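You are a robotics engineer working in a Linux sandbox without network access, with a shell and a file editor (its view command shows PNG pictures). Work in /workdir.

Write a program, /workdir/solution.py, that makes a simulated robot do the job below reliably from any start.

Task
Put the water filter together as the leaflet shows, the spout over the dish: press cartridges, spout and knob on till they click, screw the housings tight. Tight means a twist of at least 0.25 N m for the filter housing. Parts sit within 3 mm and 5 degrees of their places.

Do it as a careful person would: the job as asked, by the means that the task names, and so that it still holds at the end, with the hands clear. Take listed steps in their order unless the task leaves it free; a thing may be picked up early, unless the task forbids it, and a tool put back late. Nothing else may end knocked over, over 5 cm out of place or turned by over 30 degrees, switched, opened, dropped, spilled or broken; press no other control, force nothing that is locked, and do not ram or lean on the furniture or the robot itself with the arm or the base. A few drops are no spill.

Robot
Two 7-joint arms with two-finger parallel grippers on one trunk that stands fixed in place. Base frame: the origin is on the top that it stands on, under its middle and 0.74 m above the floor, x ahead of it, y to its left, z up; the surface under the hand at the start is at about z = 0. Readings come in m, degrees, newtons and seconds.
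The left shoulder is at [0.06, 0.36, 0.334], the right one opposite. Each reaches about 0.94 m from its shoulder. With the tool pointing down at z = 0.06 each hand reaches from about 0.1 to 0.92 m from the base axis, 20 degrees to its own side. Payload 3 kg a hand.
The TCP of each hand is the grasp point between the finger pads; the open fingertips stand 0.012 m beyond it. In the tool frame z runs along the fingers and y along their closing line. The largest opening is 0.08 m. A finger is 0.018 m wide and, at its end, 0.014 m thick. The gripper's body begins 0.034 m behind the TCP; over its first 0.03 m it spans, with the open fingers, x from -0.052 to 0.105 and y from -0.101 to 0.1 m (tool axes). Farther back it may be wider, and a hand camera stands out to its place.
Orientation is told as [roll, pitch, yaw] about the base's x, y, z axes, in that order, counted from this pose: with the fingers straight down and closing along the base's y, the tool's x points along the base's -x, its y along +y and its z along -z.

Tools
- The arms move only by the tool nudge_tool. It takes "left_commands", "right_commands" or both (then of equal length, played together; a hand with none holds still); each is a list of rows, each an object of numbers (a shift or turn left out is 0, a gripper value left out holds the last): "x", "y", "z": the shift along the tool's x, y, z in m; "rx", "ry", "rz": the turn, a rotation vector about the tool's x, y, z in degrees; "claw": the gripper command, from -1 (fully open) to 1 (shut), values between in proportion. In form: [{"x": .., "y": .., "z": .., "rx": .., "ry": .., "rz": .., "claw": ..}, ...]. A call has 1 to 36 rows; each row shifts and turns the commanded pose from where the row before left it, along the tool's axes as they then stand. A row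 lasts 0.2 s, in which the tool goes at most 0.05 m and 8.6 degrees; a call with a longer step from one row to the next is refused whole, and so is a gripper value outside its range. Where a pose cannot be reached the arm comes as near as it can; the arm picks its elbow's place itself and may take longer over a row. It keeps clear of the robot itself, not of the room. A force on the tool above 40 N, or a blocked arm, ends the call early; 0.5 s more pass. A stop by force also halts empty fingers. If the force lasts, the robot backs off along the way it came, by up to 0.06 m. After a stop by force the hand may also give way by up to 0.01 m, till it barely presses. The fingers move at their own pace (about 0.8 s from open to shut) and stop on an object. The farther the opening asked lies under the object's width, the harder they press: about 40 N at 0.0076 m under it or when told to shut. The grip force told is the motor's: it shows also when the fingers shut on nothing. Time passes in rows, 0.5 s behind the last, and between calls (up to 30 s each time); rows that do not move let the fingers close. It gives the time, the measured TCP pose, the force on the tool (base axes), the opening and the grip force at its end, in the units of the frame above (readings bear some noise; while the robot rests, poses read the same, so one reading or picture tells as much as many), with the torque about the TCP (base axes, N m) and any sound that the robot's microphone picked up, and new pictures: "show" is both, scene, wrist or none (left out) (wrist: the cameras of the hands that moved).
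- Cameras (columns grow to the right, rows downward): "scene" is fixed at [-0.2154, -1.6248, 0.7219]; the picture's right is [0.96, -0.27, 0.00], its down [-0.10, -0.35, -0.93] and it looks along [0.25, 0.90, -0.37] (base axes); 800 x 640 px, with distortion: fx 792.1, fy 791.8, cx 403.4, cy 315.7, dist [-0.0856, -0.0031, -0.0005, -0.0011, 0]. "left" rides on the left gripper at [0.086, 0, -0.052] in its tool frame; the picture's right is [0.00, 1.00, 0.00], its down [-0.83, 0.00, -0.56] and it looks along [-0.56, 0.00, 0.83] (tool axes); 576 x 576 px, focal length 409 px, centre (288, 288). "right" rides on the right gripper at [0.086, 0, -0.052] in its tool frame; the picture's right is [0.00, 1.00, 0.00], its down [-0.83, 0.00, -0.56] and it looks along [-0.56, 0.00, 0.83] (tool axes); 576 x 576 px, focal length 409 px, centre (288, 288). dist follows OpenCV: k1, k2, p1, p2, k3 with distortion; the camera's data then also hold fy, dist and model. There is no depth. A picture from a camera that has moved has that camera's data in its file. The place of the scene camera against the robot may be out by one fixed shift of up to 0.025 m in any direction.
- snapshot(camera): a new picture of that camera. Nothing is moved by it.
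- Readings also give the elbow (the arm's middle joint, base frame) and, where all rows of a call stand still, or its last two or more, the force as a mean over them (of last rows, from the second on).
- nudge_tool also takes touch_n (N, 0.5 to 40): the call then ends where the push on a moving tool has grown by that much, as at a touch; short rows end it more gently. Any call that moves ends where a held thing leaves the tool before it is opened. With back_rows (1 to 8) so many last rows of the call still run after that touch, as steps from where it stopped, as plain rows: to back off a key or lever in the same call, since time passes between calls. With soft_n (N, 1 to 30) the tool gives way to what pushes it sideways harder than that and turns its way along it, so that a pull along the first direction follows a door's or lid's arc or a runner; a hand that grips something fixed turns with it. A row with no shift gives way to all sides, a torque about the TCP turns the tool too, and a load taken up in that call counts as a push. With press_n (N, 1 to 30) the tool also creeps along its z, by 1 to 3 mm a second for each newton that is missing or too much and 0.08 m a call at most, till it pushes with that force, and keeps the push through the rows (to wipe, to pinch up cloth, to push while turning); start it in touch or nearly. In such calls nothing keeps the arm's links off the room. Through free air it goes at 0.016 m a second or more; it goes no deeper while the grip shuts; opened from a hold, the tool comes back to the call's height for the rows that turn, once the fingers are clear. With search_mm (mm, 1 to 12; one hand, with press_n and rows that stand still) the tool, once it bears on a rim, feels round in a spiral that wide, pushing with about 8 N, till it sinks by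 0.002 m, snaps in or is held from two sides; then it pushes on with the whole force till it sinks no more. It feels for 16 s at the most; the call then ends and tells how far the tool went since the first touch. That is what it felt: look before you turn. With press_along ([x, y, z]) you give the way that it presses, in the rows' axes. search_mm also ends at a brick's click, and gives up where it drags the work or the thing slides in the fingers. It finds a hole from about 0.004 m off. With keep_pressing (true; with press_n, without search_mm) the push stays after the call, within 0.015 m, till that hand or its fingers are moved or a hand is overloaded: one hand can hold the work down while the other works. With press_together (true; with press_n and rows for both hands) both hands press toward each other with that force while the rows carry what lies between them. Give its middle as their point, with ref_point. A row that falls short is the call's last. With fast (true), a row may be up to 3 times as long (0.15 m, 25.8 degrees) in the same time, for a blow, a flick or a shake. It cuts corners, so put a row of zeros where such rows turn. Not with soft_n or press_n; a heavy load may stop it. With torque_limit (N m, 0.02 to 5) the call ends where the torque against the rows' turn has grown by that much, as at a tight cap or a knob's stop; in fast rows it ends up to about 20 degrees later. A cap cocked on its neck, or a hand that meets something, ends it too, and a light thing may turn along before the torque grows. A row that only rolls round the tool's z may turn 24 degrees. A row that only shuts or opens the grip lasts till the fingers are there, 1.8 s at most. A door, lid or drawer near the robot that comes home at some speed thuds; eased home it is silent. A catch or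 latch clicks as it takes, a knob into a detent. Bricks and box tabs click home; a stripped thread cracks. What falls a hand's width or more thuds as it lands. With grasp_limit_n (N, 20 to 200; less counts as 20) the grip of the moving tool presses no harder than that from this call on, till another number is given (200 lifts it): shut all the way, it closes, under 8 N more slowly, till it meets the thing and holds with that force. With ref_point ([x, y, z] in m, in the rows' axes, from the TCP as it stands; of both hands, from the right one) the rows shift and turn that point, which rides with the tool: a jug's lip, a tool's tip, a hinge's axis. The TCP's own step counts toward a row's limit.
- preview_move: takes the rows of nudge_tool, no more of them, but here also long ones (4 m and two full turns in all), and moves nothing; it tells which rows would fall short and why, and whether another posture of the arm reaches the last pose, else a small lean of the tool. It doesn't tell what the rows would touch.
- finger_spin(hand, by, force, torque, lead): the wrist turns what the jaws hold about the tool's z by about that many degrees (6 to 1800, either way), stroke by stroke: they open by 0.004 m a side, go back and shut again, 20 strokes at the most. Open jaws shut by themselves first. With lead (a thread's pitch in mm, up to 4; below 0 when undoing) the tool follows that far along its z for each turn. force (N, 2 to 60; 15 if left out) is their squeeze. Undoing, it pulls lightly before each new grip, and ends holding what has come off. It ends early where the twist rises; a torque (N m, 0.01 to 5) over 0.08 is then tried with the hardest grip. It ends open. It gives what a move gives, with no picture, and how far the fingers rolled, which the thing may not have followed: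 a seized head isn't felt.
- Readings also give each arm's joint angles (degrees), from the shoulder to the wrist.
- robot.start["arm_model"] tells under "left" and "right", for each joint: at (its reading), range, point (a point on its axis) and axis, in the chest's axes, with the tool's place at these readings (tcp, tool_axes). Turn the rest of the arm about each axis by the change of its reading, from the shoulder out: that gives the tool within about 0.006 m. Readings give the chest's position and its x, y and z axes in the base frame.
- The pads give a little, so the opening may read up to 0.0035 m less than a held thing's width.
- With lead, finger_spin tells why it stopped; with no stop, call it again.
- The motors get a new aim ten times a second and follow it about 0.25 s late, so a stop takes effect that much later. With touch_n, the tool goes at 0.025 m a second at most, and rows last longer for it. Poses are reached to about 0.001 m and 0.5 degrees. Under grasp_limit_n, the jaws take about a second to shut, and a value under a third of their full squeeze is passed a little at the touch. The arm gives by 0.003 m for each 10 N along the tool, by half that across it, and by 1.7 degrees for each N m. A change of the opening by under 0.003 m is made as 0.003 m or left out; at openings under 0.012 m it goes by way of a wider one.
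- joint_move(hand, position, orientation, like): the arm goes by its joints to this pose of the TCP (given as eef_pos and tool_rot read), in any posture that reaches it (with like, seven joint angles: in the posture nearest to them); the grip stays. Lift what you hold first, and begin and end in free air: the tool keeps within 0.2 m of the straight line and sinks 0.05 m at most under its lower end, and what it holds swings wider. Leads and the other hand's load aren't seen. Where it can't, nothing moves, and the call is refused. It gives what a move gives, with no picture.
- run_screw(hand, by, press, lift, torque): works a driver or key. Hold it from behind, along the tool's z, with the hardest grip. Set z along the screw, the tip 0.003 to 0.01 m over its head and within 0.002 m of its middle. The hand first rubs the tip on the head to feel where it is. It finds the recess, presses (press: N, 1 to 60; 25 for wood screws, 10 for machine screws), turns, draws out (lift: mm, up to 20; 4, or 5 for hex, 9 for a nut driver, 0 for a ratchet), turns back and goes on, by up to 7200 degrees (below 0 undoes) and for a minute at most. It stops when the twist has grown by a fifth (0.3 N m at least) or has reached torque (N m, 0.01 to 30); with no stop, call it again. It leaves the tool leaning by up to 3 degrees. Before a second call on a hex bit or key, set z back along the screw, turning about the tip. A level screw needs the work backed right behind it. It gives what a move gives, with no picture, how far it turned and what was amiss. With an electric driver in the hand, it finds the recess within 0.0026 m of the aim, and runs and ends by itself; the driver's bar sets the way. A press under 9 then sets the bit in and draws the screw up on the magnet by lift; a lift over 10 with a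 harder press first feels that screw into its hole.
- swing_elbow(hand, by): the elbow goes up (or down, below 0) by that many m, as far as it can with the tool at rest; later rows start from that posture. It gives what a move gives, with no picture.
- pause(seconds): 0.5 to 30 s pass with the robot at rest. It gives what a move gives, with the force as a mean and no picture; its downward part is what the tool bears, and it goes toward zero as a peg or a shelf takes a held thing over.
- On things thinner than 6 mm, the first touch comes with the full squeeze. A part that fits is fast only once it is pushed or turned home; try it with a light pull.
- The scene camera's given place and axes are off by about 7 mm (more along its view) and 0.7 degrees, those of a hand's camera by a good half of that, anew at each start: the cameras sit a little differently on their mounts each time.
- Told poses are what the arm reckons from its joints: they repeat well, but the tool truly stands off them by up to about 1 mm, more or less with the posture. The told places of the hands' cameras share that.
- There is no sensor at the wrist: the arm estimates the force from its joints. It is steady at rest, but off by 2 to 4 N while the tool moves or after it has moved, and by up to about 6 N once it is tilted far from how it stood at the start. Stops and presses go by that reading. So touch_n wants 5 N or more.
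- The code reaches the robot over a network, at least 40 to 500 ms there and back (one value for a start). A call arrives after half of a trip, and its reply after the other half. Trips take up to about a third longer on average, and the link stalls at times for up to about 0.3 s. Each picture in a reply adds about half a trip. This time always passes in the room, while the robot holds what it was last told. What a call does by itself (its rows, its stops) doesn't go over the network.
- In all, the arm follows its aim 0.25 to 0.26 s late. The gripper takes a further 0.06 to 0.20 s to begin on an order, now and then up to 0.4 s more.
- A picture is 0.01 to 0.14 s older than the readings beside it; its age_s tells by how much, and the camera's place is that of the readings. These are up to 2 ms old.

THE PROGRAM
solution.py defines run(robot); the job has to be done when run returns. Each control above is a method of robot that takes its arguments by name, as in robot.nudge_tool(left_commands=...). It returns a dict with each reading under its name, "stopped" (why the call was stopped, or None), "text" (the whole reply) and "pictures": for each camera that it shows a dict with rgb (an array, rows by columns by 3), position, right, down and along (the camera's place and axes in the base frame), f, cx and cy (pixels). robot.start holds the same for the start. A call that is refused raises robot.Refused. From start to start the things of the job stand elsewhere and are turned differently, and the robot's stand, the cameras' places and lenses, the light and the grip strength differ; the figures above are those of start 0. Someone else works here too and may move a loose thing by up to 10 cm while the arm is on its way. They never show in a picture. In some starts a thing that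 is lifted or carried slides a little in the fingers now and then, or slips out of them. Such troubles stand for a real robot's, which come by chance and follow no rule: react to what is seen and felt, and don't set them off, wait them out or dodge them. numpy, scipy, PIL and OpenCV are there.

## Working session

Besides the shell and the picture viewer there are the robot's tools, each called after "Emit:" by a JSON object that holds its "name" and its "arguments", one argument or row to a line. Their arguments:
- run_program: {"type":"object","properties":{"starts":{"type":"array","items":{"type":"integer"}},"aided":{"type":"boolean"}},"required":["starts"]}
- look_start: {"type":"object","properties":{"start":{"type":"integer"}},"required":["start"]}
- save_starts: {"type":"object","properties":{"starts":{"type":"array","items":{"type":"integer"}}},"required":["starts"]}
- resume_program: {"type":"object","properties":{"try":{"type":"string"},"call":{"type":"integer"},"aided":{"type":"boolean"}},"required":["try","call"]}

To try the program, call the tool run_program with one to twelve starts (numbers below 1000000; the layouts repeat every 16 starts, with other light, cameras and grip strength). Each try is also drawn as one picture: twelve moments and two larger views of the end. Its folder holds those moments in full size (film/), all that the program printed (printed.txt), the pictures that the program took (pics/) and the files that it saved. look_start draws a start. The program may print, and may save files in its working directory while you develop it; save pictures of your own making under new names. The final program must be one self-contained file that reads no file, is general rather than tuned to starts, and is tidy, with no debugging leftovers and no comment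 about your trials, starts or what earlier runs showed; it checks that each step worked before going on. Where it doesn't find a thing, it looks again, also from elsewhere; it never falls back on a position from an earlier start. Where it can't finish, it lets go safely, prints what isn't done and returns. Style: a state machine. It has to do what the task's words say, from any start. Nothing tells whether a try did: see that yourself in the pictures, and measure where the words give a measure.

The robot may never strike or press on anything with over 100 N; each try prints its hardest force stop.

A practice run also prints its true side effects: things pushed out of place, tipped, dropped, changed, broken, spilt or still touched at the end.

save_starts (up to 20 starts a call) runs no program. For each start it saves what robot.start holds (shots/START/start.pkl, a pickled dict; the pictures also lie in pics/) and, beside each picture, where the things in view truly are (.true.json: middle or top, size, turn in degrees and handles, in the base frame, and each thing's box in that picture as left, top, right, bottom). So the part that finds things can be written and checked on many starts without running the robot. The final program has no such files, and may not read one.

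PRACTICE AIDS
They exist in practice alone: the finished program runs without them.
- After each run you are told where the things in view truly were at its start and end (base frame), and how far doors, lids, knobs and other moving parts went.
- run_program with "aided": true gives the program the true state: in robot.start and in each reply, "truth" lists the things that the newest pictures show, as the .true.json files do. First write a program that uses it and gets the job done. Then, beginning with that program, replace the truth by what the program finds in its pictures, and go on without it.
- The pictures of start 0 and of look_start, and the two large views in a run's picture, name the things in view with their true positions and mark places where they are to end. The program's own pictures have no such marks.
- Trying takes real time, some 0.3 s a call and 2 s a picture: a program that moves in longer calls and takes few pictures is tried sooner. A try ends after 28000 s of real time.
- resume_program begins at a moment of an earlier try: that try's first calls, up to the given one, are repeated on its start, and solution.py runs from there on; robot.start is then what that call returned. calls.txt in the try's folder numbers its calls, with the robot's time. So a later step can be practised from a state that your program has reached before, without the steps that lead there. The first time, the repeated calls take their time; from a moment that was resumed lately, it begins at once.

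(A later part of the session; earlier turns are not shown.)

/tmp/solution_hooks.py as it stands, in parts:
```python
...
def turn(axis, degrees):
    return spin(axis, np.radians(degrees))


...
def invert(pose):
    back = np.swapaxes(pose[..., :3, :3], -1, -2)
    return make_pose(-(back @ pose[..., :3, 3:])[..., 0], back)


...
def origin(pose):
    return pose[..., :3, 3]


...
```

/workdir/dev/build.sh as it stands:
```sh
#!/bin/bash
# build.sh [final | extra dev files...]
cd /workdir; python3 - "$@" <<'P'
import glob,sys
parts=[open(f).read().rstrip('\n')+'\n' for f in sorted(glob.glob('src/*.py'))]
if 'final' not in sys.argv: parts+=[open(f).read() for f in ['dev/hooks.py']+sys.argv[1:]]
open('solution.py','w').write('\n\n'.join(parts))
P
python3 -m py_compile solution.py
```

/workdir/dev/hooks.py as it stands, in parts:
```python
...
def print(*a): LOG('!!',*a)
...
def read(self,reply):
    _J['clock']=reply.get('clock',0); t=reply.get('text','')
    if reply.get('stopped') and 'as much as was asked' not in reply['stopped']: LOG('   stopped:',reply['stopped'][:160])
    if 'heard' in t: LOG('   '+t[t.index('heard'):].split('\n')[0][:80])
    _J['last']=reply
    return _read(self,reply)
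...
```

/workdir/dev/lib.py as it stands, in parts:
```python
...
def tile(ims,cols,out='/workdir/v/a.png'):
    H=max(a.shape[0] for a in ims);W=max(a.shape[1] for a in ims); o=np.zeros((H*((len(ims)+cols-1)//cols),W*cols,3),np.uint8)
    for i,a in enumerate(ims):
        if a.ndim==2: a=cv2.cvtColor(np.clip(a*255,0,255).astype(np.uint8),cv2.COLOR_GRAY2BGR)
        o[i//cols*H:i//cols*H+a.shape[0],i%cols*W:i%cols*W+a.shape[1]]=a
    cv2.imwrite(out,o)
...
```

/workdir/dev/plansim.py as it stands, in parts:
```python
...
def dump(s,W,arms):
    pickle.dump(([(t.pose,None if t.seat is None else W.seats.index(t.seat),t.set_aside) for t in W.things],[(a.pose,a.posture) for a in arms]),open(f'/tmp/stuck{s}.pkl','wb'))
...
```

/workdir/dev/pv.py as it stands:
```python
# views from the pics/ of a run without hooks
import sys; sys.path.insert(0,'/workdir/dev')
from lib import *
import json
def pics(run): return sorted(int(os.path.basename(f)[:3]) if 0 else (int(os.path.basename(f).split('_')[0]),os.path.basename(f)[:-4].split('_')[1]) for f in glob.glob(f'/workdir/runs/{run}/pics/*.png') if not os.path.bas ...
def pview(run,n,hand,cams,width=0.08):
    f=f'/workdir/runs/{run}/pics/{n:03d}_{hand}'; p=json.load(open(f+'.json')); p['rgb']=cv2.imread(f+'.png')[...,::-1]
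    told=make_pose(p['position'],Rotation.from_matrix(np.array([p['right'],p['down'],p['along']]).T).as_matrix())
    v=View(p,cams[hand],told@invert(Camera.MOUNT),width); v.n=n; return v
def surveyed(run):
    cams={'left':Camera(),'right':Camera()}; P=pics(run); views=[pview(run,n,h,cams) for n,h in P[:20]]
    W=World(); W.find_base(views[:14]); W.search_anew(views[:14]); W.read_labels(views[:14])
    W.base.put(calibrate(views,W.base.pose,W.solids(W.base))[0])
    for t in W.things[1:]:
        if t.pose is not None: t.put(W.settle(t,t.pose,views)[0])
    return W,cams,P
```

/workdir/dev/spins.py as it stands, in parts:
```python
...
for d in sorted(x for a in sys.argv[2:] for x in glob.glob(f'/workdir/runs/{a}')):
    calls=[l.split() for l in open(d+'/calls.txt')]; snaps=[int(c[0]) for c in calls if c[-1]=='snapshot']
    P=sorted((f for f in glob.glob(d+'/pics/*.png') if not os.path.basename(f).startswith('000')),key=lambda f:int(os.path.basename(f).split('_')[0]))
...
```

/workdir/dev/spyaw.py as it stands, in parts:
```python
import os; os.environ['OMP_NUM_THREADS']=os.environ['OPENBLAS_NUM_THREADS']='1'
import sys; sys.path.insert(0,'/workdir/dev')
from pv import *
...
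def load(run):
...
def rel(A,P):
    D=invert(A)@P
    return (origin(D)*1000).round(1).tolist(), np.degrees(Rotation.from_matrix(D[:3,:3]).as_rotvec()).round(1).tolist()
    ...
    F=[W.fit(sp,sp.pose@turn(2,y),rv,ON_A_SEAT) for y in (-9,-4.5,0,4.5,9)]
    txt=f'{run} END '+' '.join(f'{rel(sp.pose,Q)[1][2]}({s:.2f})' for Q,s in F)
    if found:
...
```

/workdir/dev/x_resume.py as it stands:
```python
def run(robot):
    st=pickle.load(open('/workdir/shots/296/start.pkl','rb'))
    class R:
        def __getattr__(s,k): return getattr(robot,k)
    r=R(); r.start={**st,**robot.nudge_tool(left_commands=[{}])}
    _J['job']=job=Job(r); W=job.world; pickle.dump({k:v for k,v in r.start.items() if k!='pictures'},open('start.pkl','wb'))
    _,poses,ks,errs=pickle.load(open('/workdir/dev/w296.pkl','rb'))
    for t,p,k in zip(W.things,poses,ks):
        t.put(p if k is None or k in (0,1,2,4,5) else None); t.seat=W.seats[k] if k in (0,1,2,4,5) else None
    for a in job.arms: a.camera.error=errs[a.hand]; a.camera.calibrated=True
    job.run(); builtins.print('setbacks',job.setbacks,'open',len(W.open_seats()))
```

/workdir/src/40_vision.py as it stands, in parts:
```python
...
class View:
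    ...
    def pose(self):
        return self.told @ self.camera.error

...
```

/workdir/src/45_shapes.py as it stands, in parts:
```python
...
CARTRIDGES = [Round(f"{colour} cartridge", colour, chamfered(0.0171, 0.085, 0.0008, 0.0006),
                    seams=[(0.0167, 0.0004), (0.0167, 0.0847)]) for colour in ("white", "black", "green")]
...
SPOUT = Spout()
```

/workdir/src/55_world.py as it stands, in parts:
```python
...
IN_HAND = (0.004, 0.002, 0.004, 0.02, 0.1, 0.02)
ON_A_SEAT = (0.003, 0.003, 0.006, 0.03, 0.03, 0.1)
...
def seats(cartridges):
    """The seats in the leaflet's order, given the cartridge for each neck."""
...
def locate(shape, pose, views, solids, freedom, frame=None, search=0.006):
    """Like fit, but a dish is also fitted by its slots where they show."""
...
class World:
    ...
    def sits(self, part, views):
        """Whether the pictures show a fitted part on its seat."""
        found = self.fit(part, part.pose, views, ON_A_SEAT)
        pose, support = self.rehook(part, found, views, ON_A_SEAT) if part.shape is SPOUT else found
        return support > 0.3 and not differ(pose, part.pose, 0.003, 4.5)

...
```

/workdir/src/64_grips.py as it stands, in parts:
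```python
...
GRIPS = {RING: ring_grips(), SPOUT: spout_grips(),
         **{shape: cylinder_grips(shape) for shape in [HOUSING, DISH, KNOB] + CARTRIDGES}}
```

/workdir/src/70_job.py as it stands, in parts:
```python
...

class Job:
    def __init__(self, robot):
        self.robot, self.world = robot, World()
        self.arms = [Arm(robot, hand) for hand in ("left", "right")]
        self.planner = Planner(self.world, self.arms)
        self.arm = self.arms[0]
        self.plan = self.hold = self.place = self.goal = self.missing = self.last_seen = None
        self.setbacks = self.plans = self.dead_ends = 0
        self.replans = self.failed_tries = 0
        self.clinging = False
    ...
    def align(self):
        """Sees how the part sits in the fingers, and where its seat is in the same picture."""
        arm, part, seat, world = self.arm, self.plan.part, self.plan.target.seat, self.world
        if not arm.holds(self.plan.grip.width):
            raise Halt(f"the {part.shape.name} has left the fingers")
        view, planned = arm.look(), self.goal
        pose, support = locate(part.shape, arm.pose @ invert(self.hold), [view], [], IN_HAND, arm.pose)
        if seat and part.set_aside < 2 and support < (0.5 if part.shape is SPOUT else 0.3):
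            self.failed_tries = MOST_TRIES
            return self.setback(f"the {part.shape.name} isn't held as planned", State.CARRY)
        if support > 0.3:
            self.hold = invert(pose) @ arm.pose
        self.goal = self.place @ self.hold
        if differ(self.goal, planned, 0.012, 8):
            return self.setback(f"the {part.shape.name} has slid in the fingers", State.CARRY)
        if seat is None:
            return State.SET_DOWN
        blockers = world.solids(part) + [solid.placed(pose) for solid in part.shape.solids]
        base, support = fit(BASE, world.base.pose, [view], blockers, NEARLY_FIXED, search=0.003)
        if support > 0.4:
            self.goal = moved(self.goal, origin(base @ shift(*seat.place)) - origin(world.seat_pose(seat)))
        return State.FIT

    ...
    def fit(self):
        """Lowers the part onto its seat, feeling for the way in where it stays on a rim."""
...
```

```bash
cd /workdir && cat > dev/spyaw2.py <<'EOF'
import sys; sys.path.insert(0,'/workdir/dev')
from spyaw import *
for run in sys.argv[1:]:
  try:
    W,cams,P,sp,found=load(run)
    rv=[pview(run,n,h,cams,0.04) for n,h in P[-3:]]
    F=[W.fit(sp,sp.pose@turn(2,y),rv,ON_A_SEAT) for y in (0,-5,5)]
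    best=max(F,key=lambda e:e[1])
    txt=f'{run} END {rel(sp.pose,best[0])[1][2]:5.1f} ['+' '.join(f'{rel(sp.pose,Q)[1][2]}({s:.2f})' for Q,s in F)+']'
    if found:
        k,g,tool=found; v=pview(run,*P[k],cams,0.006); A=tool@invert(g.tool)
        Q,s=locate(SPOUT,A,[v],[],IN_HAND,tool); r=rel(A,Q)
        txt+=f' grip {origin(g.tool).round(3).tolist()} z {g.tool[:3,2].round(1).tolist()} y {r[0][1]} roll {r[1][0]} {s:.2f}'
        v=pview(run,*P[W.check],cams,0.03)
        F=[W.fit(sp,sp.pose@turn(2,y),[v],ON_A_SEAT) for y in (0,-5,5)]
        txt+=' CHK '+' '.join(f'{rel(sp.pose,Q)[1][2]}({s:.2f})' for Q,s in F)
    print(txt,flush=True)
  except Exception as e: print(run,'ERR',repr(e)[:80])
EOF
R=$(cd runs; ls -d 06[0-7]_* 072_* 074_* 084_* 2>/dev/null); echo $R | wc -w
time (python3 dev/spyaw2.py $(echo $R | tr ' ' '\n' | awk 'NR%2') > /tmp/o1 2>&1 & python3 dev/spyaw2.py $(echo $R | tr ' ' '\n' | awk 'NR%2==0') > /tmp/o2 2>&1; wait); sort /tmp/o1 /tmp/o2; cat dev/mkres.sh
```

```text
99
060_start245 END   1.9 [1.8(0.72) 1.7(0.72) 1.9(0.73)] grip [-0.002, 0.0, 0.125] z [0.0, 0.0, -1.0] y -0.9 roll -0.8 0.61 CHK 3.8(0.45) -3.1(0.44) 4.1(0.37)
060_start248 END  -0.1 [0.3(0.58) -0.1(0.58) 1.3(0.57)] grip [-0.002, 0.0, 0.125] z [0.0, 0.0, -1.0] y 0.3 roll 0.1 0.65 CHK 0.7(0.41) -6.0(0.41) 1.3(0.46)
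060_start249 END   0.9 [0.9(0.66) -2.0(0.56) 1.3(0.62)] grip [-0.002, 0.0, 0.125] z [0.0, 0.0, -1.0] y -0.3 roll -0.3 0.69 CHK 2.4(0.46) -4.4(0.37) 2.9(0.42)
060_start250 END  -0.6 [-1.0(0.65) -1.0(0.65) -0.6(0.65)] grip [-0.002, 0.0, 0.125] z [0.0, 0.0, -1.0] y -0.2 roll -0.0 0.64 CHK -0.7(0.60) -0.9(0.59) -0.4(0.62)
060_start251 END   0.3 [0.3(0.70) -0.9(0.63) 2.0(0.63)] grip [-0.002, 0.0, 0.125] z [0.0, 0.0, -1.0] y -0.0 roll 0.2 0.62 CHK -0.7(0.38) -7.7(0.38) 0.1(0.45)
060_start252 END  -0.0 [0.2(0.66) -0.0(0.66) 0.4(0.66)] grip [-0.002, 0.0, 0.125] z [0.0, 0.0, -1.0] y 0.4 roll 0.2 0.69 CHK 0.5(0.49) -1.6(0.51) 6.2(0.55)
060_start253 END  -0.3 [-0.3(0.64) -0.7(0.63) -0.2(0.64)] grip [-0.002, 0.0, 0.125] z [0.0, 0.0, -1.0] y -0.3 roll 0.1 0.72 CHK -3.5(0.50) -5.7(0.44) 2.5(0.44)
060_start254 END   1.0 [1.0(0.62) -0.1(0.56) 1.7(0.61)] grip [-0.002, 0.0, 0.125] z [0.0, 0.0, -1.0] y -0.3 roll -0.2 0.60 CHK 0.1(0.70) -0.3(0.72) 0.0(0.71)
060_start255 END  -2.0 [-1.8(0.66) -2.0(0.67) 3.1(0.52)] grip [-0.002, 0.0, 0.125] z [0.0, 0.0, -1.0] y 0.3 roll 0.5 0.61 CHK -1.2(0.43) -3.0(0.46) 3.2(0.47)
060_start256 END  -2.2 [-2.2(0.11) -6.1(0.09) 5.8(0.10)]
060_start257 END   1.5 [1.5(0.30) -4.1(0.29) 5.9(0.29)]
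060_start258 END   0.6 [0.6(0.55) 0.4(0.54) 1.2(0.53)] grip [-0.002, 0.0, 0.125] z [0.0, 0.0, -1.0] y 0.1 roll 0.1 0.64 CHK -5.5(0.29) -7.6(0.37) -0.5(0.36)
061_start256 END   0.7 [0.0(0.63) -0.4(0.61) 0.7(0.64)] grip [-0.002, 0.0, 0.125] z [0.0, 0.0, -1.0] y -0.2 roll -0.0 0.70 CHK 0.5(0.76) -0.3(0.77) 1.1(0.74)
061_start257 END  -0.4 [-0.4(0.60) -0.6(0.57) 0.1(0.58)] grip [-0.002, 0.0, 0.125] z [0.0, 0.0, -1.0] y -0.0 roll 0.1 0.64 CHK 0.3(0.71) -0.4(0.65) 0.6(0.72)
062_start259 END   0.7 [0.7(0.55) -0.0(0.51) 2.1(0.53)] grip [-0.002, 0.0, 0.125] z [0.0, 0.0, -1.0] y -0.4 roll -0.2 0.61 CHK 0.8(0.60) 0.0(0.60) 1.6(0.62)
062_start260 END   0.4 [-0.6(0.58) -0.9(0.58) 0.4(0.60)] grip [-0.002, 0.0, 0.125] z [0.0, 0.0, -1.0] y -0.3 roll -0.0 0.71 CHK -0.2(0.69) -0.4(0.71) -0.0(0.70)
062_start261 END   0.7 [0.7(0.70) 0.6(0.69) 0.8(0.69)] grip [-0.002, 0.0, 0.125] z [0.0, 0.0, -1.0] y -0.3 roll -0.0 0.64 CHK 0.4(0.51) -2.0(0.41) 6.0(0.46)
062_start262 END  -9.3 [-2.5(0.17) -9.3(0.18) 0.3(0.15)]
062_start263 END   0.9 [0.9(0.60) 0.4(0.57) 2.2(0.54)] grip [-0.002, 0.0, 0.125] z [0.0, 0.0, -1.0] y -0.5 roll 0.0 0.63 CHK -3.4(0.37) -5.2(0.36) 2.7(0.47)
062_start264 END   1.3 [1.3(0.58) 0.5(0.56) 2.2(0.57)] grip [-0.002, 0.0, 0.125] z [0.0, 0.0, -1.0] y -0.1 roll -0.1 0.64 CHK -3.0(0.54) -3.2(0.42) 4.3(0.50)
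062_start265 END  -1.0 [-1.0(0.63) -1.4(0.62) 3.8(0.56)] grip [-0.002, 0.0, 0.125] z [0.0, 0.0, -1.0] y 0.3 roll 0.3 0.69 CHK -0.3(0.48) -5.1(0.44) 2.5(0.48)
062_start266 END   0.1 [0.1(0.59) -0.5(0.57) 0.3(0.59)] grip [-0.002, 0.0, 0.125] z [0.0, 0.0, -1.0] y -0.6 roll -0.3 0.63 CHK -5.1(0.32) -6.8(0.37) 2.0(0.30)
062_start267 END   0.6 [0.6(0.69) -0.7(0.64) 2.0(0.63)] grip [-0.002, 0.0, 0.125] z [0.0, 0.0, -1.0] y -0.2 roll 0.1 0.55 CHK -1.2(0.54) -6.2(0.49) 3.1(0.54)
062_start268 END  -0.8 [-0.8(0.56) -1.3(0.55) 0.2(0.55)] grip [-0.002, 0.0, 0.125] z [0.0, 0.0, -1.0] y 0.3 roll 0.2 0.60 CHK 1.3(0.47) -3.5(0.47) 4.5(0.48)
062_start269 END   0.6 [-0.1(0.56) -0.6(0.55) 0.6(0.59)] grip [-0.002, 0.0, 0.125] z [0.0, 0.0, -1.0] y -0.4 roll -0.2 0.64 CHK -0.3(0.69) -0.7(0.70) 7.2(0.62)
062_start270 END   0.2 [-0.2(0.68) -1.5(0.63) 0.2(0.69)] grip [-0.002, 0.0, 0.125] z [0.0, 0.0, -1.0] y 0.1 roll -0.1 0.65 CHK -0.6(0.70) -0.9(0.72) -0.4(0.71)
064_start262 END   0.2 [0.2(0.61) 0.0(0.61) 0.8(0.58)]
065_start271 END   0.6 [0.6(0.66) 0.3(0.66) 0.9(0.65)] grip [-0.002, 0.0, 0.125] z [0.0, 0.0, -1.0] y -0.5 roll -0.4 0.62 CHK 4.4(0.46) -2.2(0.44) 5.1(0.42)
065_start272 END   0.6 [0.6(0.65) -1.3(0.56) 1.3(0.61)] grip [-0.002, 0.0, 0.125] z [0.0, 0.0, -1.0] y -0.2 roll 0.2 0.65 CHK -0.8(0.50) -2.4(0.44) 3.8(0.50)
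065_start273 END   0.7 [0.9(0.61) 0.7(0.62) 1.1(0.60)] grip [-0.002, 0.0, 0.125] z [0.0, 0.0, -1.0] y -0.3 roll -0.1 0.64 CHK -4.8(0.31) -6.3(0.35) 1.5(0.38)
065_start274 END   0.0 [1.0(0.59) 0.0(0.59) 1.7(0.57)] grip [-0.002, 0.0, 0.125] z [0.0, 0.0, -1.0] y 0.1 roll 0.1 0.65 CHK -2.7(0.49) -3.1(0.42) 5.0(0.47)
065_start275 END   0.8 [0.8(0.52) -0.2(0.49) 1.3(0.52)] grip [-0.002, 0.0, 0.125] z [0.0, 0.0, -1.0] y -0.1 roll -0.2 0.60 CHK -2.8(0.38) -3.4(0.37) 3.2(0.38)
065_start276 END  -1.4 [-1.4(0.63) -1.7(0.62) -0.3(0.60)] grip [-0.002, 0.0, 0.125] z [0.0, 0.0, -1.0] y -0.1 roll 0.2 0.66 CHK -0.4(0.42) -2.1(0.43) 6.2(0.47)
065_start277 END   1.1 [1.1(0.62) -2.1(0.57) 1.5(0.61)] grip [-0.002, 0.0, 0.125] z [0.0, 0.0, -1.0] y -0.1 roll -0.2 0.71 CHK 0.1(0.72) 0.0(0.71) 0.5(0.72)
065_start278 END  -0.1 [-0.1(0.55) -0.1(0.56) 1.1(0.53)] grip [-0.002, 0.0, 0.125] z [0.0, 0.0, -1.0] y 0.3 roll 0.3 0.71 CHK 0.5(0.52) -5.1(0.48) 2.4(0.46)
065_start279 END   1.4 [0.8(0.58) -0.7(0.57) 1.4(0.58)] grip [-0.002, 0.0, 0.125] z [0.0, 0.0, -1.0] y -0.2 roll 0.2 0.55 CHK -3.6(0.51) -4.5(0.39) 2.9(0.46)
065_start280 END   0.6 [0.6(0.53) -1.3(0.49) 1.4(0.52)] grip [-0.002, 0.0, 0.125] z [0.0, 0.0, -1.0] y -0.1 roll -0.1 0.61 CHK 1.6(0.37) -4.3(0.48) 2.1(0.35)
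065_start281 END   0.4 [0.4(0.54) -0.7(0.45) 1.0(0.54)] grip [-0.002, 0.0, 0.125] z [0.0, 0.0, -1.0] y -0.2 roll -0.3 0.67 CHK 4.2(0.43) -3.1(0.43) 4.3(0.41)
065_start282 END   1.1 [0.6(0.57) 0.3(0.55) 1.1(0.60)] grip [-0.002, 0.0, 0.125] z [0.0, 0.0, -1.0] y 0.2 roll -0.3 0.60 CHK 2.7(0.41) -4.0(0.46) 3.1(0.48)
066_start283 END  -0.1 [-0.1(0.59) -0.4(0.58) 0.3(0.57)] grip [-0.002, 0.0, 0.125] z [0.0, 0.0, -1.0] y 0.2 roll 0.4 0.66 CHK -1.2(0.40) -1.5(0.37) -1.0(0.41)
066_start284 END  -0.7 [-0.7(0.60) -0.9(0.59) 0.5(0.58)] grip [-0.002, 0.0, 0.125] z [0.0, 0.0, -1.0] y 0.2 roll 0.1 0.69 CHK -2.5(0.49) -3.4(0.50) 4.9(0.50)
066_start285 END  -0.6 [-0.3(0.65) -0.6(0.66) 0.1(0.66)] grip [-0.002, 0.0, 0.125] z [0.0, 0.0, -1.0] y 0.4 roll 0.1 0.75 CHK 3.0(0.51) -4.7(0.49) 3.4(0.52)
066_start286 END  -0.9 [-0.9(0.64) -1.3(0.63) 1.0(0.57)] grip [-0.002, 0.0, 0.125] z [0.0, 0.0, -1.0] y -0.1 roll -0.2 0.62 CHK -0.1(0.65) -1.0(0.69) 0.5(0.65)
066_start287 END   0.4 [0.4(0.62) -1.1(0.51) 0.7(0.61)] grip [-0.002, 0.0, 0.125] z [0.0, 0.0, -1.0] y -0.4 roll 0.0 0.60 CHK 0.4(0.58) -0.1(0.59) 7.9(0.48)
066_start288 END   0.9 [0.9(0.58) 0.7(0.57) 1.3(0.58)] grip [-0.002, 0.0, 0.125] z [0.0, 0.0, -1.0] y 0.1 roll -0.1 0.69 CHK 0.4(0.36) 0.2(0.43) 0.4(0.40)
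066_start289 END   0.9 [-0.5(0.51) -0.7(0.49) 0.9(0.52)] grip [-0.002, 0.0, 0.125] z [0.0, 0.0, -1.0] y -0.2 roll -0.1 0.61 CHK 2.7(0.38) -3.6(0.39) 4.7(0.38)
066_start290 END   0.9 [0.9(0.64) -0.3(0.60) 1.5(0.61)] grip [-0.002, 0.0, 0.125] z [0.0, 0.0, -1.0] y -0.5 roll -0.0 0.64 CHK -0.6(0.58) -5.2(0.58) 0.8(0.49)
066_start291 END   0.9 [0.9(0.56) -0.3(0.53) 1.9(0.55)] grip [-0.002, 0.0, 0.125] z [0.0, 0.0, -1.0] y -0.0 roll -0.1 0.54 CHK 0.3(0.57) -1.0(0.56) 0.7(0.58)
066_start292 END  -2.0 [-1.8(0.62) -2.0(0.63) -0.6(0.61)] grip [-0.002, 0.0, 0.125] z [0.0, 0.0, -1.0] y 0.1 roll 0.3 0.69 CHK -1.0(0.75) -1.1(0.75) -0.4(0.76)
066_start293 END   0.0 [0.4(0.60) 0.0(0.61) 0.7(0.58)] grip [-0.002, 0.0, 0.125] z [0.0, 0.0, -1.0] y -0.4 roll -0.2 0.75 CHK 0.2(0.75) -0.1(0.74) 0.3(0.81)
066_start294 END  -1.1 [-0.9(0.58) -1.1(0.59) 0.7(0.51)] grip [-0.002, 0.0, 0.125] z [0.0, 0.0, -1.0] y 0.1 roll 0.3 0.66 CHK -0.4(0.63) -0.9(0.62) -0.1(0.63)
067_start295 END   0.5 [0.5(0.60) -0.3(0.52) 1.0(0.59)] grip [-0.002, 0.0, 0.125] z [0.0, 0.0, -1.0] y -0.4 roll -0.1 0.66 CHK 0.8(0.46) -3.5(0.48) 4.6(0.49)
067_start296 END   5.3 [-1.0(0.09) -5.9(0.08) 5.3(0.13)]
067_start297 END  -0.2 [-0.2(0.67) -1.0(0.65) 0.6(0.64)] grip [-0.002, 0.0, 0.125] z [0.0, 0.0, -1.0] y -0.4 roll 0.2 0.68 CHK -2.1(0.45) -3.3(0.45) 5.0(0.47)
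067_start298 END  -0.5 [-0.5(0.69) -1.2(0.68) 1.6(0.64)] grip [-0.002, 0.0, 0.125] z [0.0, 0.0, -1.0] y -0.1 roll -0.2 0.57 CHK 3.8(0.43) -2.3(0.47) 4.2(0.39)
067_start299 END  -0.1 [-0.1(0.57) -0.5(0.57) 1.2(0.53)] grip [-0.002, 0.0, 0.125] z [0.0, 0.0, -1.0] y -0.1 roll -0.2 0.58 CHK -0.9(0.59) -1.2(0.57) 7.9(0.49)
067_start300 END   0.4 [0.4(0.61) 0.0(0.58) 1.1(0.57)] grip [-0.002, 0.0, 0.125] z [0.0, 0.0, -1.0] y -0.2 roll 0.1 0.62 CHK 0.2(0.44) -6.2(0.34) 1.1(0.41)
067_start301 END   0.4 [0.4(0.65) 0.1(0.65) 0.5(0.63)] grip [-0.002, 0.0, 0.125] z [0.0, 0.0, -1.0] y -0.1 roll 0.2 0.63 CHK 1.2(0.44) -0.6(0.43) 6.1(0.50)
067_start302 END  -1.0 [-1.0(0.58) -2.3(0.53) 3.9(0.49)] grip [-0.002, 0.0, 0.125] z [0.0, 0.0, -1.0] y 0.1 roll 0.3 0.65 CHK -0.9(0.65) -8.8(0.50) -0.9(0.62)
067_start303 END  -0.5 [-0.5(0.68) -0.9(0.65) 0.4(0.62)] grip [-0.002, 0.0, 0.125] z [0.0, 0.0, -1.0] y 0.5 roll 0.6 0.49 CHK -1.1(0.39) -1.8(0.32) 4.1(0.37)
067_start304 END  -1.0 [-1.0(0.59) -1.7(0.57) 0.1(0.56)]
067_start305 END  -2.1 [-2.1(0.59) -2.5(0.59) 1.5(0.48)] grip [-0.002, 0.0, 0.125] z [0.0, 0.0, -1.0] y 0.1 roll 0.3 0.64 CHK -2.2(0.42) -3.0(0.38) 4.3(0.30)
067_start306 END   2.6 [2.4(0.58) 0.3(0.51) 2.6(0.59)] grip [-0.002, 0.0, 0.125] z [0.0, 0.0, -1.0] y -0.7 roll -0.6 0.71 CHK 1.5(0.56) -3.9(0.54) 1.8(0.56)
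072_start307 END   1.5 [0.7(0.62) 0.3(0.61) 1.5(0.62)] grip [-0.002, 0.0, 0.125] z [0.0, 0.0, -1.0] y -0.3 roll -0.1 0.70 CHK -1.4(0.53) -5.2(0.40) 3.2(0.50)
072_start308 END  -1.0 [-1.0(0.65) -1.0(0.63) 0.0(0.61)] grip [-0.002, 0.0, 0.125] z [0.0, 0.0, -1.0] y -0.2 roll 0.0 0.69 CHK 0.6(0.57) -5.0(0.58) 1.9(0.51)
072_start309 END  -0.8 [-0.8(0.66) -0.8(0.65) -0.5(0.65)] grip [-0.002, 0.0, 0.125] z [0.0, 0.0, -1.0] y 0.1 roll 0.2 0.73 CHK -0.5(0.73) -0.8(0.72) 1.5(0.64)
072_start310 END   0.8 [0.8(0.58) -0.5(0.50) 1.2(0.57)] grip [-0.002, 0.0, 0.125] z [0.0, 0.0, -1.0] y -0.3 roll -0.3 0.60 CHK -2.8(0.33) -3.4(0.30) 3.4(0.33)
072_start311 END   1.0 [1.0(0.62) 0.7(0.61) 1.7(0.60)] grip [-0.002, 0.0, 0.125] z [0.0, 0.0, -1.0] y -0.3 roll -0.0 0.56 CHK -1.3(0.49) -1.9(0.45) 5.4(0.55)
072_start312 END   0.4 [0.4(0.62) -0.1(0.60) 1.2(0.58)] grip [-0.002, 0.0, 0.125] z [0.0, 0.0, -1.0] y 0.2 roll 0.3 0.58 CHK 0.3(0.35) -1.5(0.33) 5.3(0.42)
072_start313 END   1.0 [0.2(0.65) -0.6(0.64) 1.0(0.65)] grip [-0.002, 0.0, 0.125] z [0.0, 0.0, -1.0] y 0.4 roll 0.1 0.71 CHK 3.2(0.47) -3.0(0.49) 4.3(0.43)
072_start314 END  -0.3 [-0.3(0.65) -0.4(0.61) 0.3(0.61)] grip [-0.002, 0.0, 0.125] z [0.0, 0.0, -1.0] y -0.2 roll -0.1 0.67 CHK 0.2(0.60) -0.3(0.62) 0.5(0.63)
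072_start315 END  -0.4 [-0.4(0.72) -0.7(0.70) 2.9(0.59)] grip [-0.002, 0.0, 0.125] z [0.0, 0.0, -1.0] y -0.1 roll -0.0 0.65 CHK -1.7(0.47) -2.5(0.41) 5.4(0.42)
072_start316 END   0.4 [0.4(0.63) 0.0(0.60) 1.3(0.60)] grip [-0.002, 0.0, 0.125] z [0.0, 0.0, -1.0] y 0.0 roll 0.1 0.65 CHK -0.9(0.48) -1.6(0.47) 6.9(0.44)
072_start317 END  -0.5 [-0.4(0.67) -0.5(0.68) -0.3(0.67)] grip [-0.002, 0.0, 0.125] z [0.0, 0.0, -1.0] y -0.1 roll -0.0 0.70 CHK 0.1(0.48) -4.1(0.51) 3.6(0.52)
072_start318 END  -1.0 [-1.0(0.62) -1.5(0.61) 4.1(0.49)] grip [-0.002, 0.0, 0.125] z [0.0, 0.0, -1.0] y 0.0 roll 0.3 0.64 CHK 0.9(0.40) -6.8(0.49) 1.1(0.53)
074_start319 END   3.3 [-1.1(0.22) -7.9(0.23) 3.3(0.24)]
074_start320 END   0.1 [0.1(0.61) 0.0(0.61) 2.9(0.45)] grip [-0.002, 0.0, 0.125] z [0.0, 0.0, -1.0] y -0.1 roll 0.1 0.70 CHK 0.9(0.49) -5.9(0.55) 1.3(0.53)
074_start321 END   0.9 [0.6(0.54) -0.9(0.46) 0.9(0.55)] grip [-0.002, 0.0, 0.125] z [0.0, 0.0, -1.0] y -0.5 roll -0.7 0.62 CHK 2.6(0.56) -3.7(0.55) 2.9(0.56)
074_start322 END   0.5 [0.5(0.67) 0.3(0.64) 0.6(0.66)] grip [-0.002, 0.0, 0.125] z [0.0, 0.0, -1.0] y -0.3 roll -0.0 0.71 CHK 0.1(0.46) -4.6(0.44) 3.3(0.46)
074_start323 END  -7.5 [-0.5(0.19) -7.5(0.19) 3.0(0.19)]
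074_start324 END  -1.2 [-1.2(0.64) -1.7(0.62) -0.2(0.60)] grip [-0.002, 0.0, 0.125] z [0.0, 0.0, -1.0] y 0.1 roll 0.0 0.76 CHK -0.1(0.52) -2.5(0.53) 0.6(0.54)
074_start325 END  -0.7 [-0.6(0.64) -0.7(0.65) -0.5(0.63)] grip [-0.002, 0.0, 0.125] z [0.0, 0.0, -1.0] y -0.1 roll 0.2 0.78 CHK -3.1(0.51) -4.9(0.51) 1.7(0.52)
074_start326 END   0.3 [0.3(0.58) -0.1(0.56) 1.3(0.55)] grip [-0.002, 0.0, 0.125] z [0.0, 0.0, -1.0] y -0.3 roll -0.0 0.78 CHK -0.0(0.81) -5.6(0.45) 3.8(0.51)
074_start327 END   1.7 [1.7(0.57) -2.7(0.49) 2.1(0.56)] grip [-0.002, 0.0, 0.125] z [0.0, 0.0, -1.0] y -0.3 roll -0.1 0.58 CHK 1.1(0.41) -4.9(0.36) 2.2(0.41)
074_start328 END   0.6 [0.6(0.60) -0.1(0.59) 1.3(0.59)] grip [-0.002, 0.0, 0.125] z [0.0, 0.0, -1.0] y -0.1 roll 0.1 0.69 CHK -2.3(0.52) -3.6(0.47) 4.7(0.47)
074_start329 END   1.5 [0.5(0.56) -0.6(0.53) 1.5(0.56)] grip [-0.002, 0.0, 0.125] z [0.0, 0.0, -1.0] y 0.3 roll 0.1 0.62 CHK -2.1(0.48) -2.8(0.46) 5.2(0.41)
074_start330 END  -0.0 [-0.0(0.62) -0.3(0.60) 0.6(0.62)] grip [-0.002, 0.0, 0.125] z [0.0, 0.0, -1.0] y -0.1 roll -0.1 0.63 CHK 0.2(0.65) -0.1(0.63) 1.3(0.63)
084_start331 END  -6.7 [-3.8(0.62) -6.7(0.70) 1.8(0.57)] grip [-0.002, 0.0, 0.125] z [0.0, 0.0, -1.0] y 2.9 roll 1.5 0.62 CHK -5.2(0.65) -6.0(0.69) -2.0(0.65)
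084_start332 END  -0.1 [0.0(0.67) -0.1(0.68) 0.2(0.67)] grip [-0.002, 0.0, 0.125] z [0.0, 0.0, -1.0] y -0.1 roll -0.1 0.62 CHK 1.1(0.58) -3.5(0.53) 4.8(0.55)
084_start333 END  -1.0 [-1.0(0.57) -1.2(0.57) -1.0(0.57)] grip [-0.002, 0.0, 0.125] z [0.0, 0.0, -1.0] y 0.0 roll 0.3 0.73 CHK 0.5(0.47) -4.3(0.47) 3.8(0.51)
084_start334 END  -0.4 [-0.2(0.66) -0.4(0.67) 3.1(0.56)] grip [-0.002, 0.0, 0.125] z [0.0, 0.0, -1.0] y 0.1 roll 0.1 0.63 CHK 0.3(0.50) -3.1(0.50) 4.3(0.52)
084_start335 END   0.5 [0.5(0.64) -1.4(0.58) 1.2(0.58)] grip [-0.002, 0.0, 0.125] z [0.0, 0.0, -1.0] y -0.2 roll -0.1 0.58 CHK 1.1(0.38) -5.8(0.37) 1.9(0.37)
084_start336 END   1.2 [1.2(0.60) 0.8(0.57) 1.2(0.61)] grip [-0.002, 0.0, 0.125] z [0.0, 0.0, -1.0] y -0.5 roll -0.3 0.65 CHK -2.1(0.42) -4.5(0.40) 0.2(0.39)
084_start337 END   1.1 [1.1(0.61) -1.6(0.52) 1.4(0.59)] grip [-0.002, 0.0, 0.125] z [0.0, 0.0, -1.0] y 0.1 roll -0.1 0.66 CHK -2.1(0.57) -2.9(0.42) 4.0(0.48)
084_start338 END   1.5 [1.5(0.62) -0.1(0.56) 2.1(0.61)] grip [-0.002, 0.0, 0.125] z [0.0, 0.0, -1.0] y -0.2 roll -0.4 0.68 CHK -0.2(0.41) -4.4(0.50) 0.5(0.50)
084_start339 END  -0.3 [-0.0(0.60) -0.3(0.60) 0.5(0.56)] grip [-0.002, 0.0, 0.125] z [0.0, 0.0, -1.0] y -0.2 roll -0.0 0.63 CHK -0.5(0.59) -0.6(0.58) -0.2(0.59)
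084_start340 END  -1.0 [-1.0(0.57) -1.8(0.53) 0.1(0.55)] grip [-0.002, 0.0, 0.125] z [0.0, 0.0, -1.0] y 0.0 roll -0.1 0.66 CHK -0.8(0.49) -3.0(0.50) 5.6(0.46)
084_start341 END  -0.8 [-0.5(0.64) -0.8(0.66) -0.5(0.64)] grip [-0.002, 0.0, 0.125] z [0.0, 0.0, -1.0] y -0.2 roll 0.1 0.64 CHK -0.1(0.45) -1.6(0.48) 6.5(0.40)
084_start342 END   0.1 [0.1(0.61) -0.2(0.60) 0.6(0.60)] grip [-0.002, 0.0, 0.125] z [0.0, 0.0, -1.0] y -0.1 roll 0.2 0.64 CHK 1.3(0.45) -4.9(0.46) 2.3(0.46)
#!/bin/bash
# mkres.sh start "fitted seats" : resume harness from dev/w<start>.pkl
cat > /workdir/dev/x_resume.py <<P
def run(robot):
    st=pickle.load(open('/workdir/shots/$1/start.pkl','rb'))
    class R:
        def __getattr__(s,k): return getattr(robot,k)
    r=R(); r.start={**st,**robot.nudge_tool(left_commands=[{}])}
    _J['job']=job=Job(r); W=job.world; pickle.dump({k:v for k,v in r.start.items() if k!='pictures'},open('start.pkl','wb'))
    _,poses,ks,errs=pickle.load(open('/workdir/dev/w$1.pkl','rb'))
    for t,p,k in zip(W.things,poses,ks):
        t.put(p if k is None or k in $2 else None); t.seat=W.seats[k] if k in $2 else None
    for a in job.arms: a.camera.error=errs[a.hand]; a.camera.calibrated=True
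    job.run(); builtins.print('setbacks',job.setbacks,'open',len(W.open_seats()))
P
bash /workdir/dev/build.sh dev/x_resume.py
real	1m5.411s
user	2m3.022s
sys	0m2.073s
```

```bash
cd /workdir && python3 - <<'EOF'
s=open('src/55_world.py').read()
old='''        """Whether the pictures show a fitted part on its seat."""
        found = self.fit(part, part.pose, views, ON_A_SEAT)
'''
new='''        """Whether the pictures show a fitted part on its seat. It takes several to see a spout turned a little."""
        starts = part.pose @ turn(2, np.array([0, -5, 5] if part.shape is SPOUT and len(views) > 1 else [0]))
        fits = [self.fit(part, start, views, ON_A_SEAT) for start in starts]
        found = max(fits, key=lambda entry: entry[1] + 0.04 * (entry is fits[0]))
'''
assert old in s; open('src/55_world.py','w').write(s.replace(old,new))
s=open('src/70_job.py').read()
old='''        if seat and part.set_aside < 2 and support < (0.5 if part.shape is SPOUT else 0.3):
'''
new='''        if seat and part.set_aside < 2 and not well_held(part.shape, invert(arm.pose) @ pose, support):
'''
assert old in s; s=s.replace(old,new)
old='''class Job:
'''
new='''def well_held(shape, pose, support):
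    """Whether a part that is seen at this pose in the tool's frame can go onto its seat.

    The pads hold a spout's hook in their middle plane. One that is out of it may be turned about its stem as well.
    """
    if shape is SPOUT:
        return support >= 0.5 and abs(pose[1, 3]) < 0.0015
    return support >= 0.3


class Job:
'''
s=s.replace(old,new); open('src/70_job.py','w').write(s)
EOF
cat > dev/sp331b.py <<'EOF'
import sys; sys.path.insert(0,'/workdir/dev')
from pv import *
run='084_start331'
print('fits grips y', max(abs(invert(g.tool)[1,3]) for g in GRIPS[SPOUT] if g.fits), sum(g.fits for g in GRIPS[SPOUT]))
W,cams,P=surveyed(run)
pickle.dump(([t.pose for t in W.things],[CARTRIDGES.index(s.shape) for s in W.seats[3:6]],{h:c.error for h,c in cams.items()}),open('/workdir/dev/w331.pkl','wb'))
calls=[l.split() for l in open(f'/workdir/runs/{run}/calls.txt')]; snaps=[int(c[0]) for c in calls if c[-1]=='snapshot']
for n in (853,859,867,877,921): print(n,snaps[[p[0] for p in P].index(n)])
print(len(calls),len(P),len(snaps))
tile([cv2.imread(f'/workdir/runs/{run}/pics/{n}_left.png') for n in (846,853,859,867)],2)
EOF
cat > dev/sppair.py <<'EOF'
import sys; sys.path.insert(0,'/workdir/dev')
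from spyaw import *
bad=[];n=0
for run in sys.argv[1:]:
    W,cams,P,sp,found=load(run)
    if not found: continue
    rv=[pview(run,n_,h,cams,0.04) for n_,h in P[-3:]]
    res=[W.sits(sp,v) for v in (rv,rv[:2],rv[1:])]; n+=1
    if not all(res): print(run,res,flush=True)
print(n,'runs')
EOF
R=$(cd runs; ls -d 06[5-7]_* 072_* 074_* 084_*); (python3 dev/sppair.py $R > /tmp/o1 2>&1 &); python3 dev/sp331b.py; grep -n "class Transfer" -B1 -A14 src/66_planning.py; grep -n "class Target" -A10 src/66_planning.py; grep -n "def seat_target\|def target" -A10 src/66_planning.py; sed -n 276,286p src/66_planning.py; grep -n "clicked" src/*.py; cat dev/build.sh; cat /tmp/o1
```

```text
fits grips y 2.4492935982947063e-19 2
853 795
859 801
867 808
877 818
921 861
864 158 158
18-@dataclass
19:class Transfer:
20-    arm: Arm
21-    part: Thing
22-    tool: np.ndarray
23-    grip: Grip
24-    opening: float
25-    target: Target
26-    route: Route
27-    onward: Route
28-
29-
30-@dataclass
31-class Push:
32-    arm: Arm
33-    part: Thing
10:class Target:
11-    """The poses at which a part may be let go, their costs, and from how far above it is lowered."""
12-    places: np.ndarray
13-    costs: np.ndarray
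14-    hover: float
15-    seat: Seat = None
16-
17-
18-@dataclass
19-class Transfer:
20-    arm: Arm
        yield self.on_table(part, [(UPRIGHT, 0)] + [(lie, 1) for lie, _ in part.shape.lies], 0.07, solids)
        yield Target(part.pose[None], np.zeros(1), 0.035)

    def at_seat(self, seat):
        pose = moved(self.world.seat_pose(seat), seat.let_go * UP)
        places = pose[None] if seat.shape is SPOUT else pose @ HEADINGS
        return Target(places, np.zeros(len(places)), seat.hover, seat)

    def taken(self, part, target, without):
        """Whether another loose part lies in the way down to the seat."""
        solids = [solid for other in self.world.loose() if other not in (part, *without) for solid in other.solids]
src/60_arm.py:49:        self.camera, self.clicked, self.stuck = Camera(), False, False
src/60_arm.py:60:            self.clicked = heard.rfind("snap") > heard.rfind("pop")
src/70_job.py:228:        self.hold, self.place, self.failed_tries, arm.clicked = plan.grip.tool, plan.part.pose, 0, False
src/70_job.py:347:            if not arm.clicked:
src/70_job.py:349:            if not arm.clicked and self.height() < -0.02:
src/70_job.py:354:            if entered and not arm.clicked:
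src/70_job.py:356:        if not arm.clicked:
src/70_job.py:415:        self.hold, self.failed_tries, plan.part.seat, arm.clicked = plan.grip.tool, MOST_TRIES, None, False
src/70_job.py:464:            if arm.clicked and self.plan.target.seat:
#!/bin/bash
# build.sh [final | extra dev files...]
cd /workdir; python3 - "$@" <<'P'
import glob,sys
parts=[open(f).read().rstrip('\n')+'\n' for f in sorted(glob.glob('src/*.py'))]
if 'final' not in sys.argv: parts+=[open(f).read() for f in ['dev/hooks.py']+sys.argv[1:]]
open('solution.py','w').write('\n\n'.join(parts))
P
python3 -m py_compile solution.py
```

Emit:
{"name": "save_starts", "arguments": {
  "starts": [331]
}}

```text
shots/331: start.pkl, pics/000_scene.true.json, pics/000_right.true.json, pics/000_left.true.json
```

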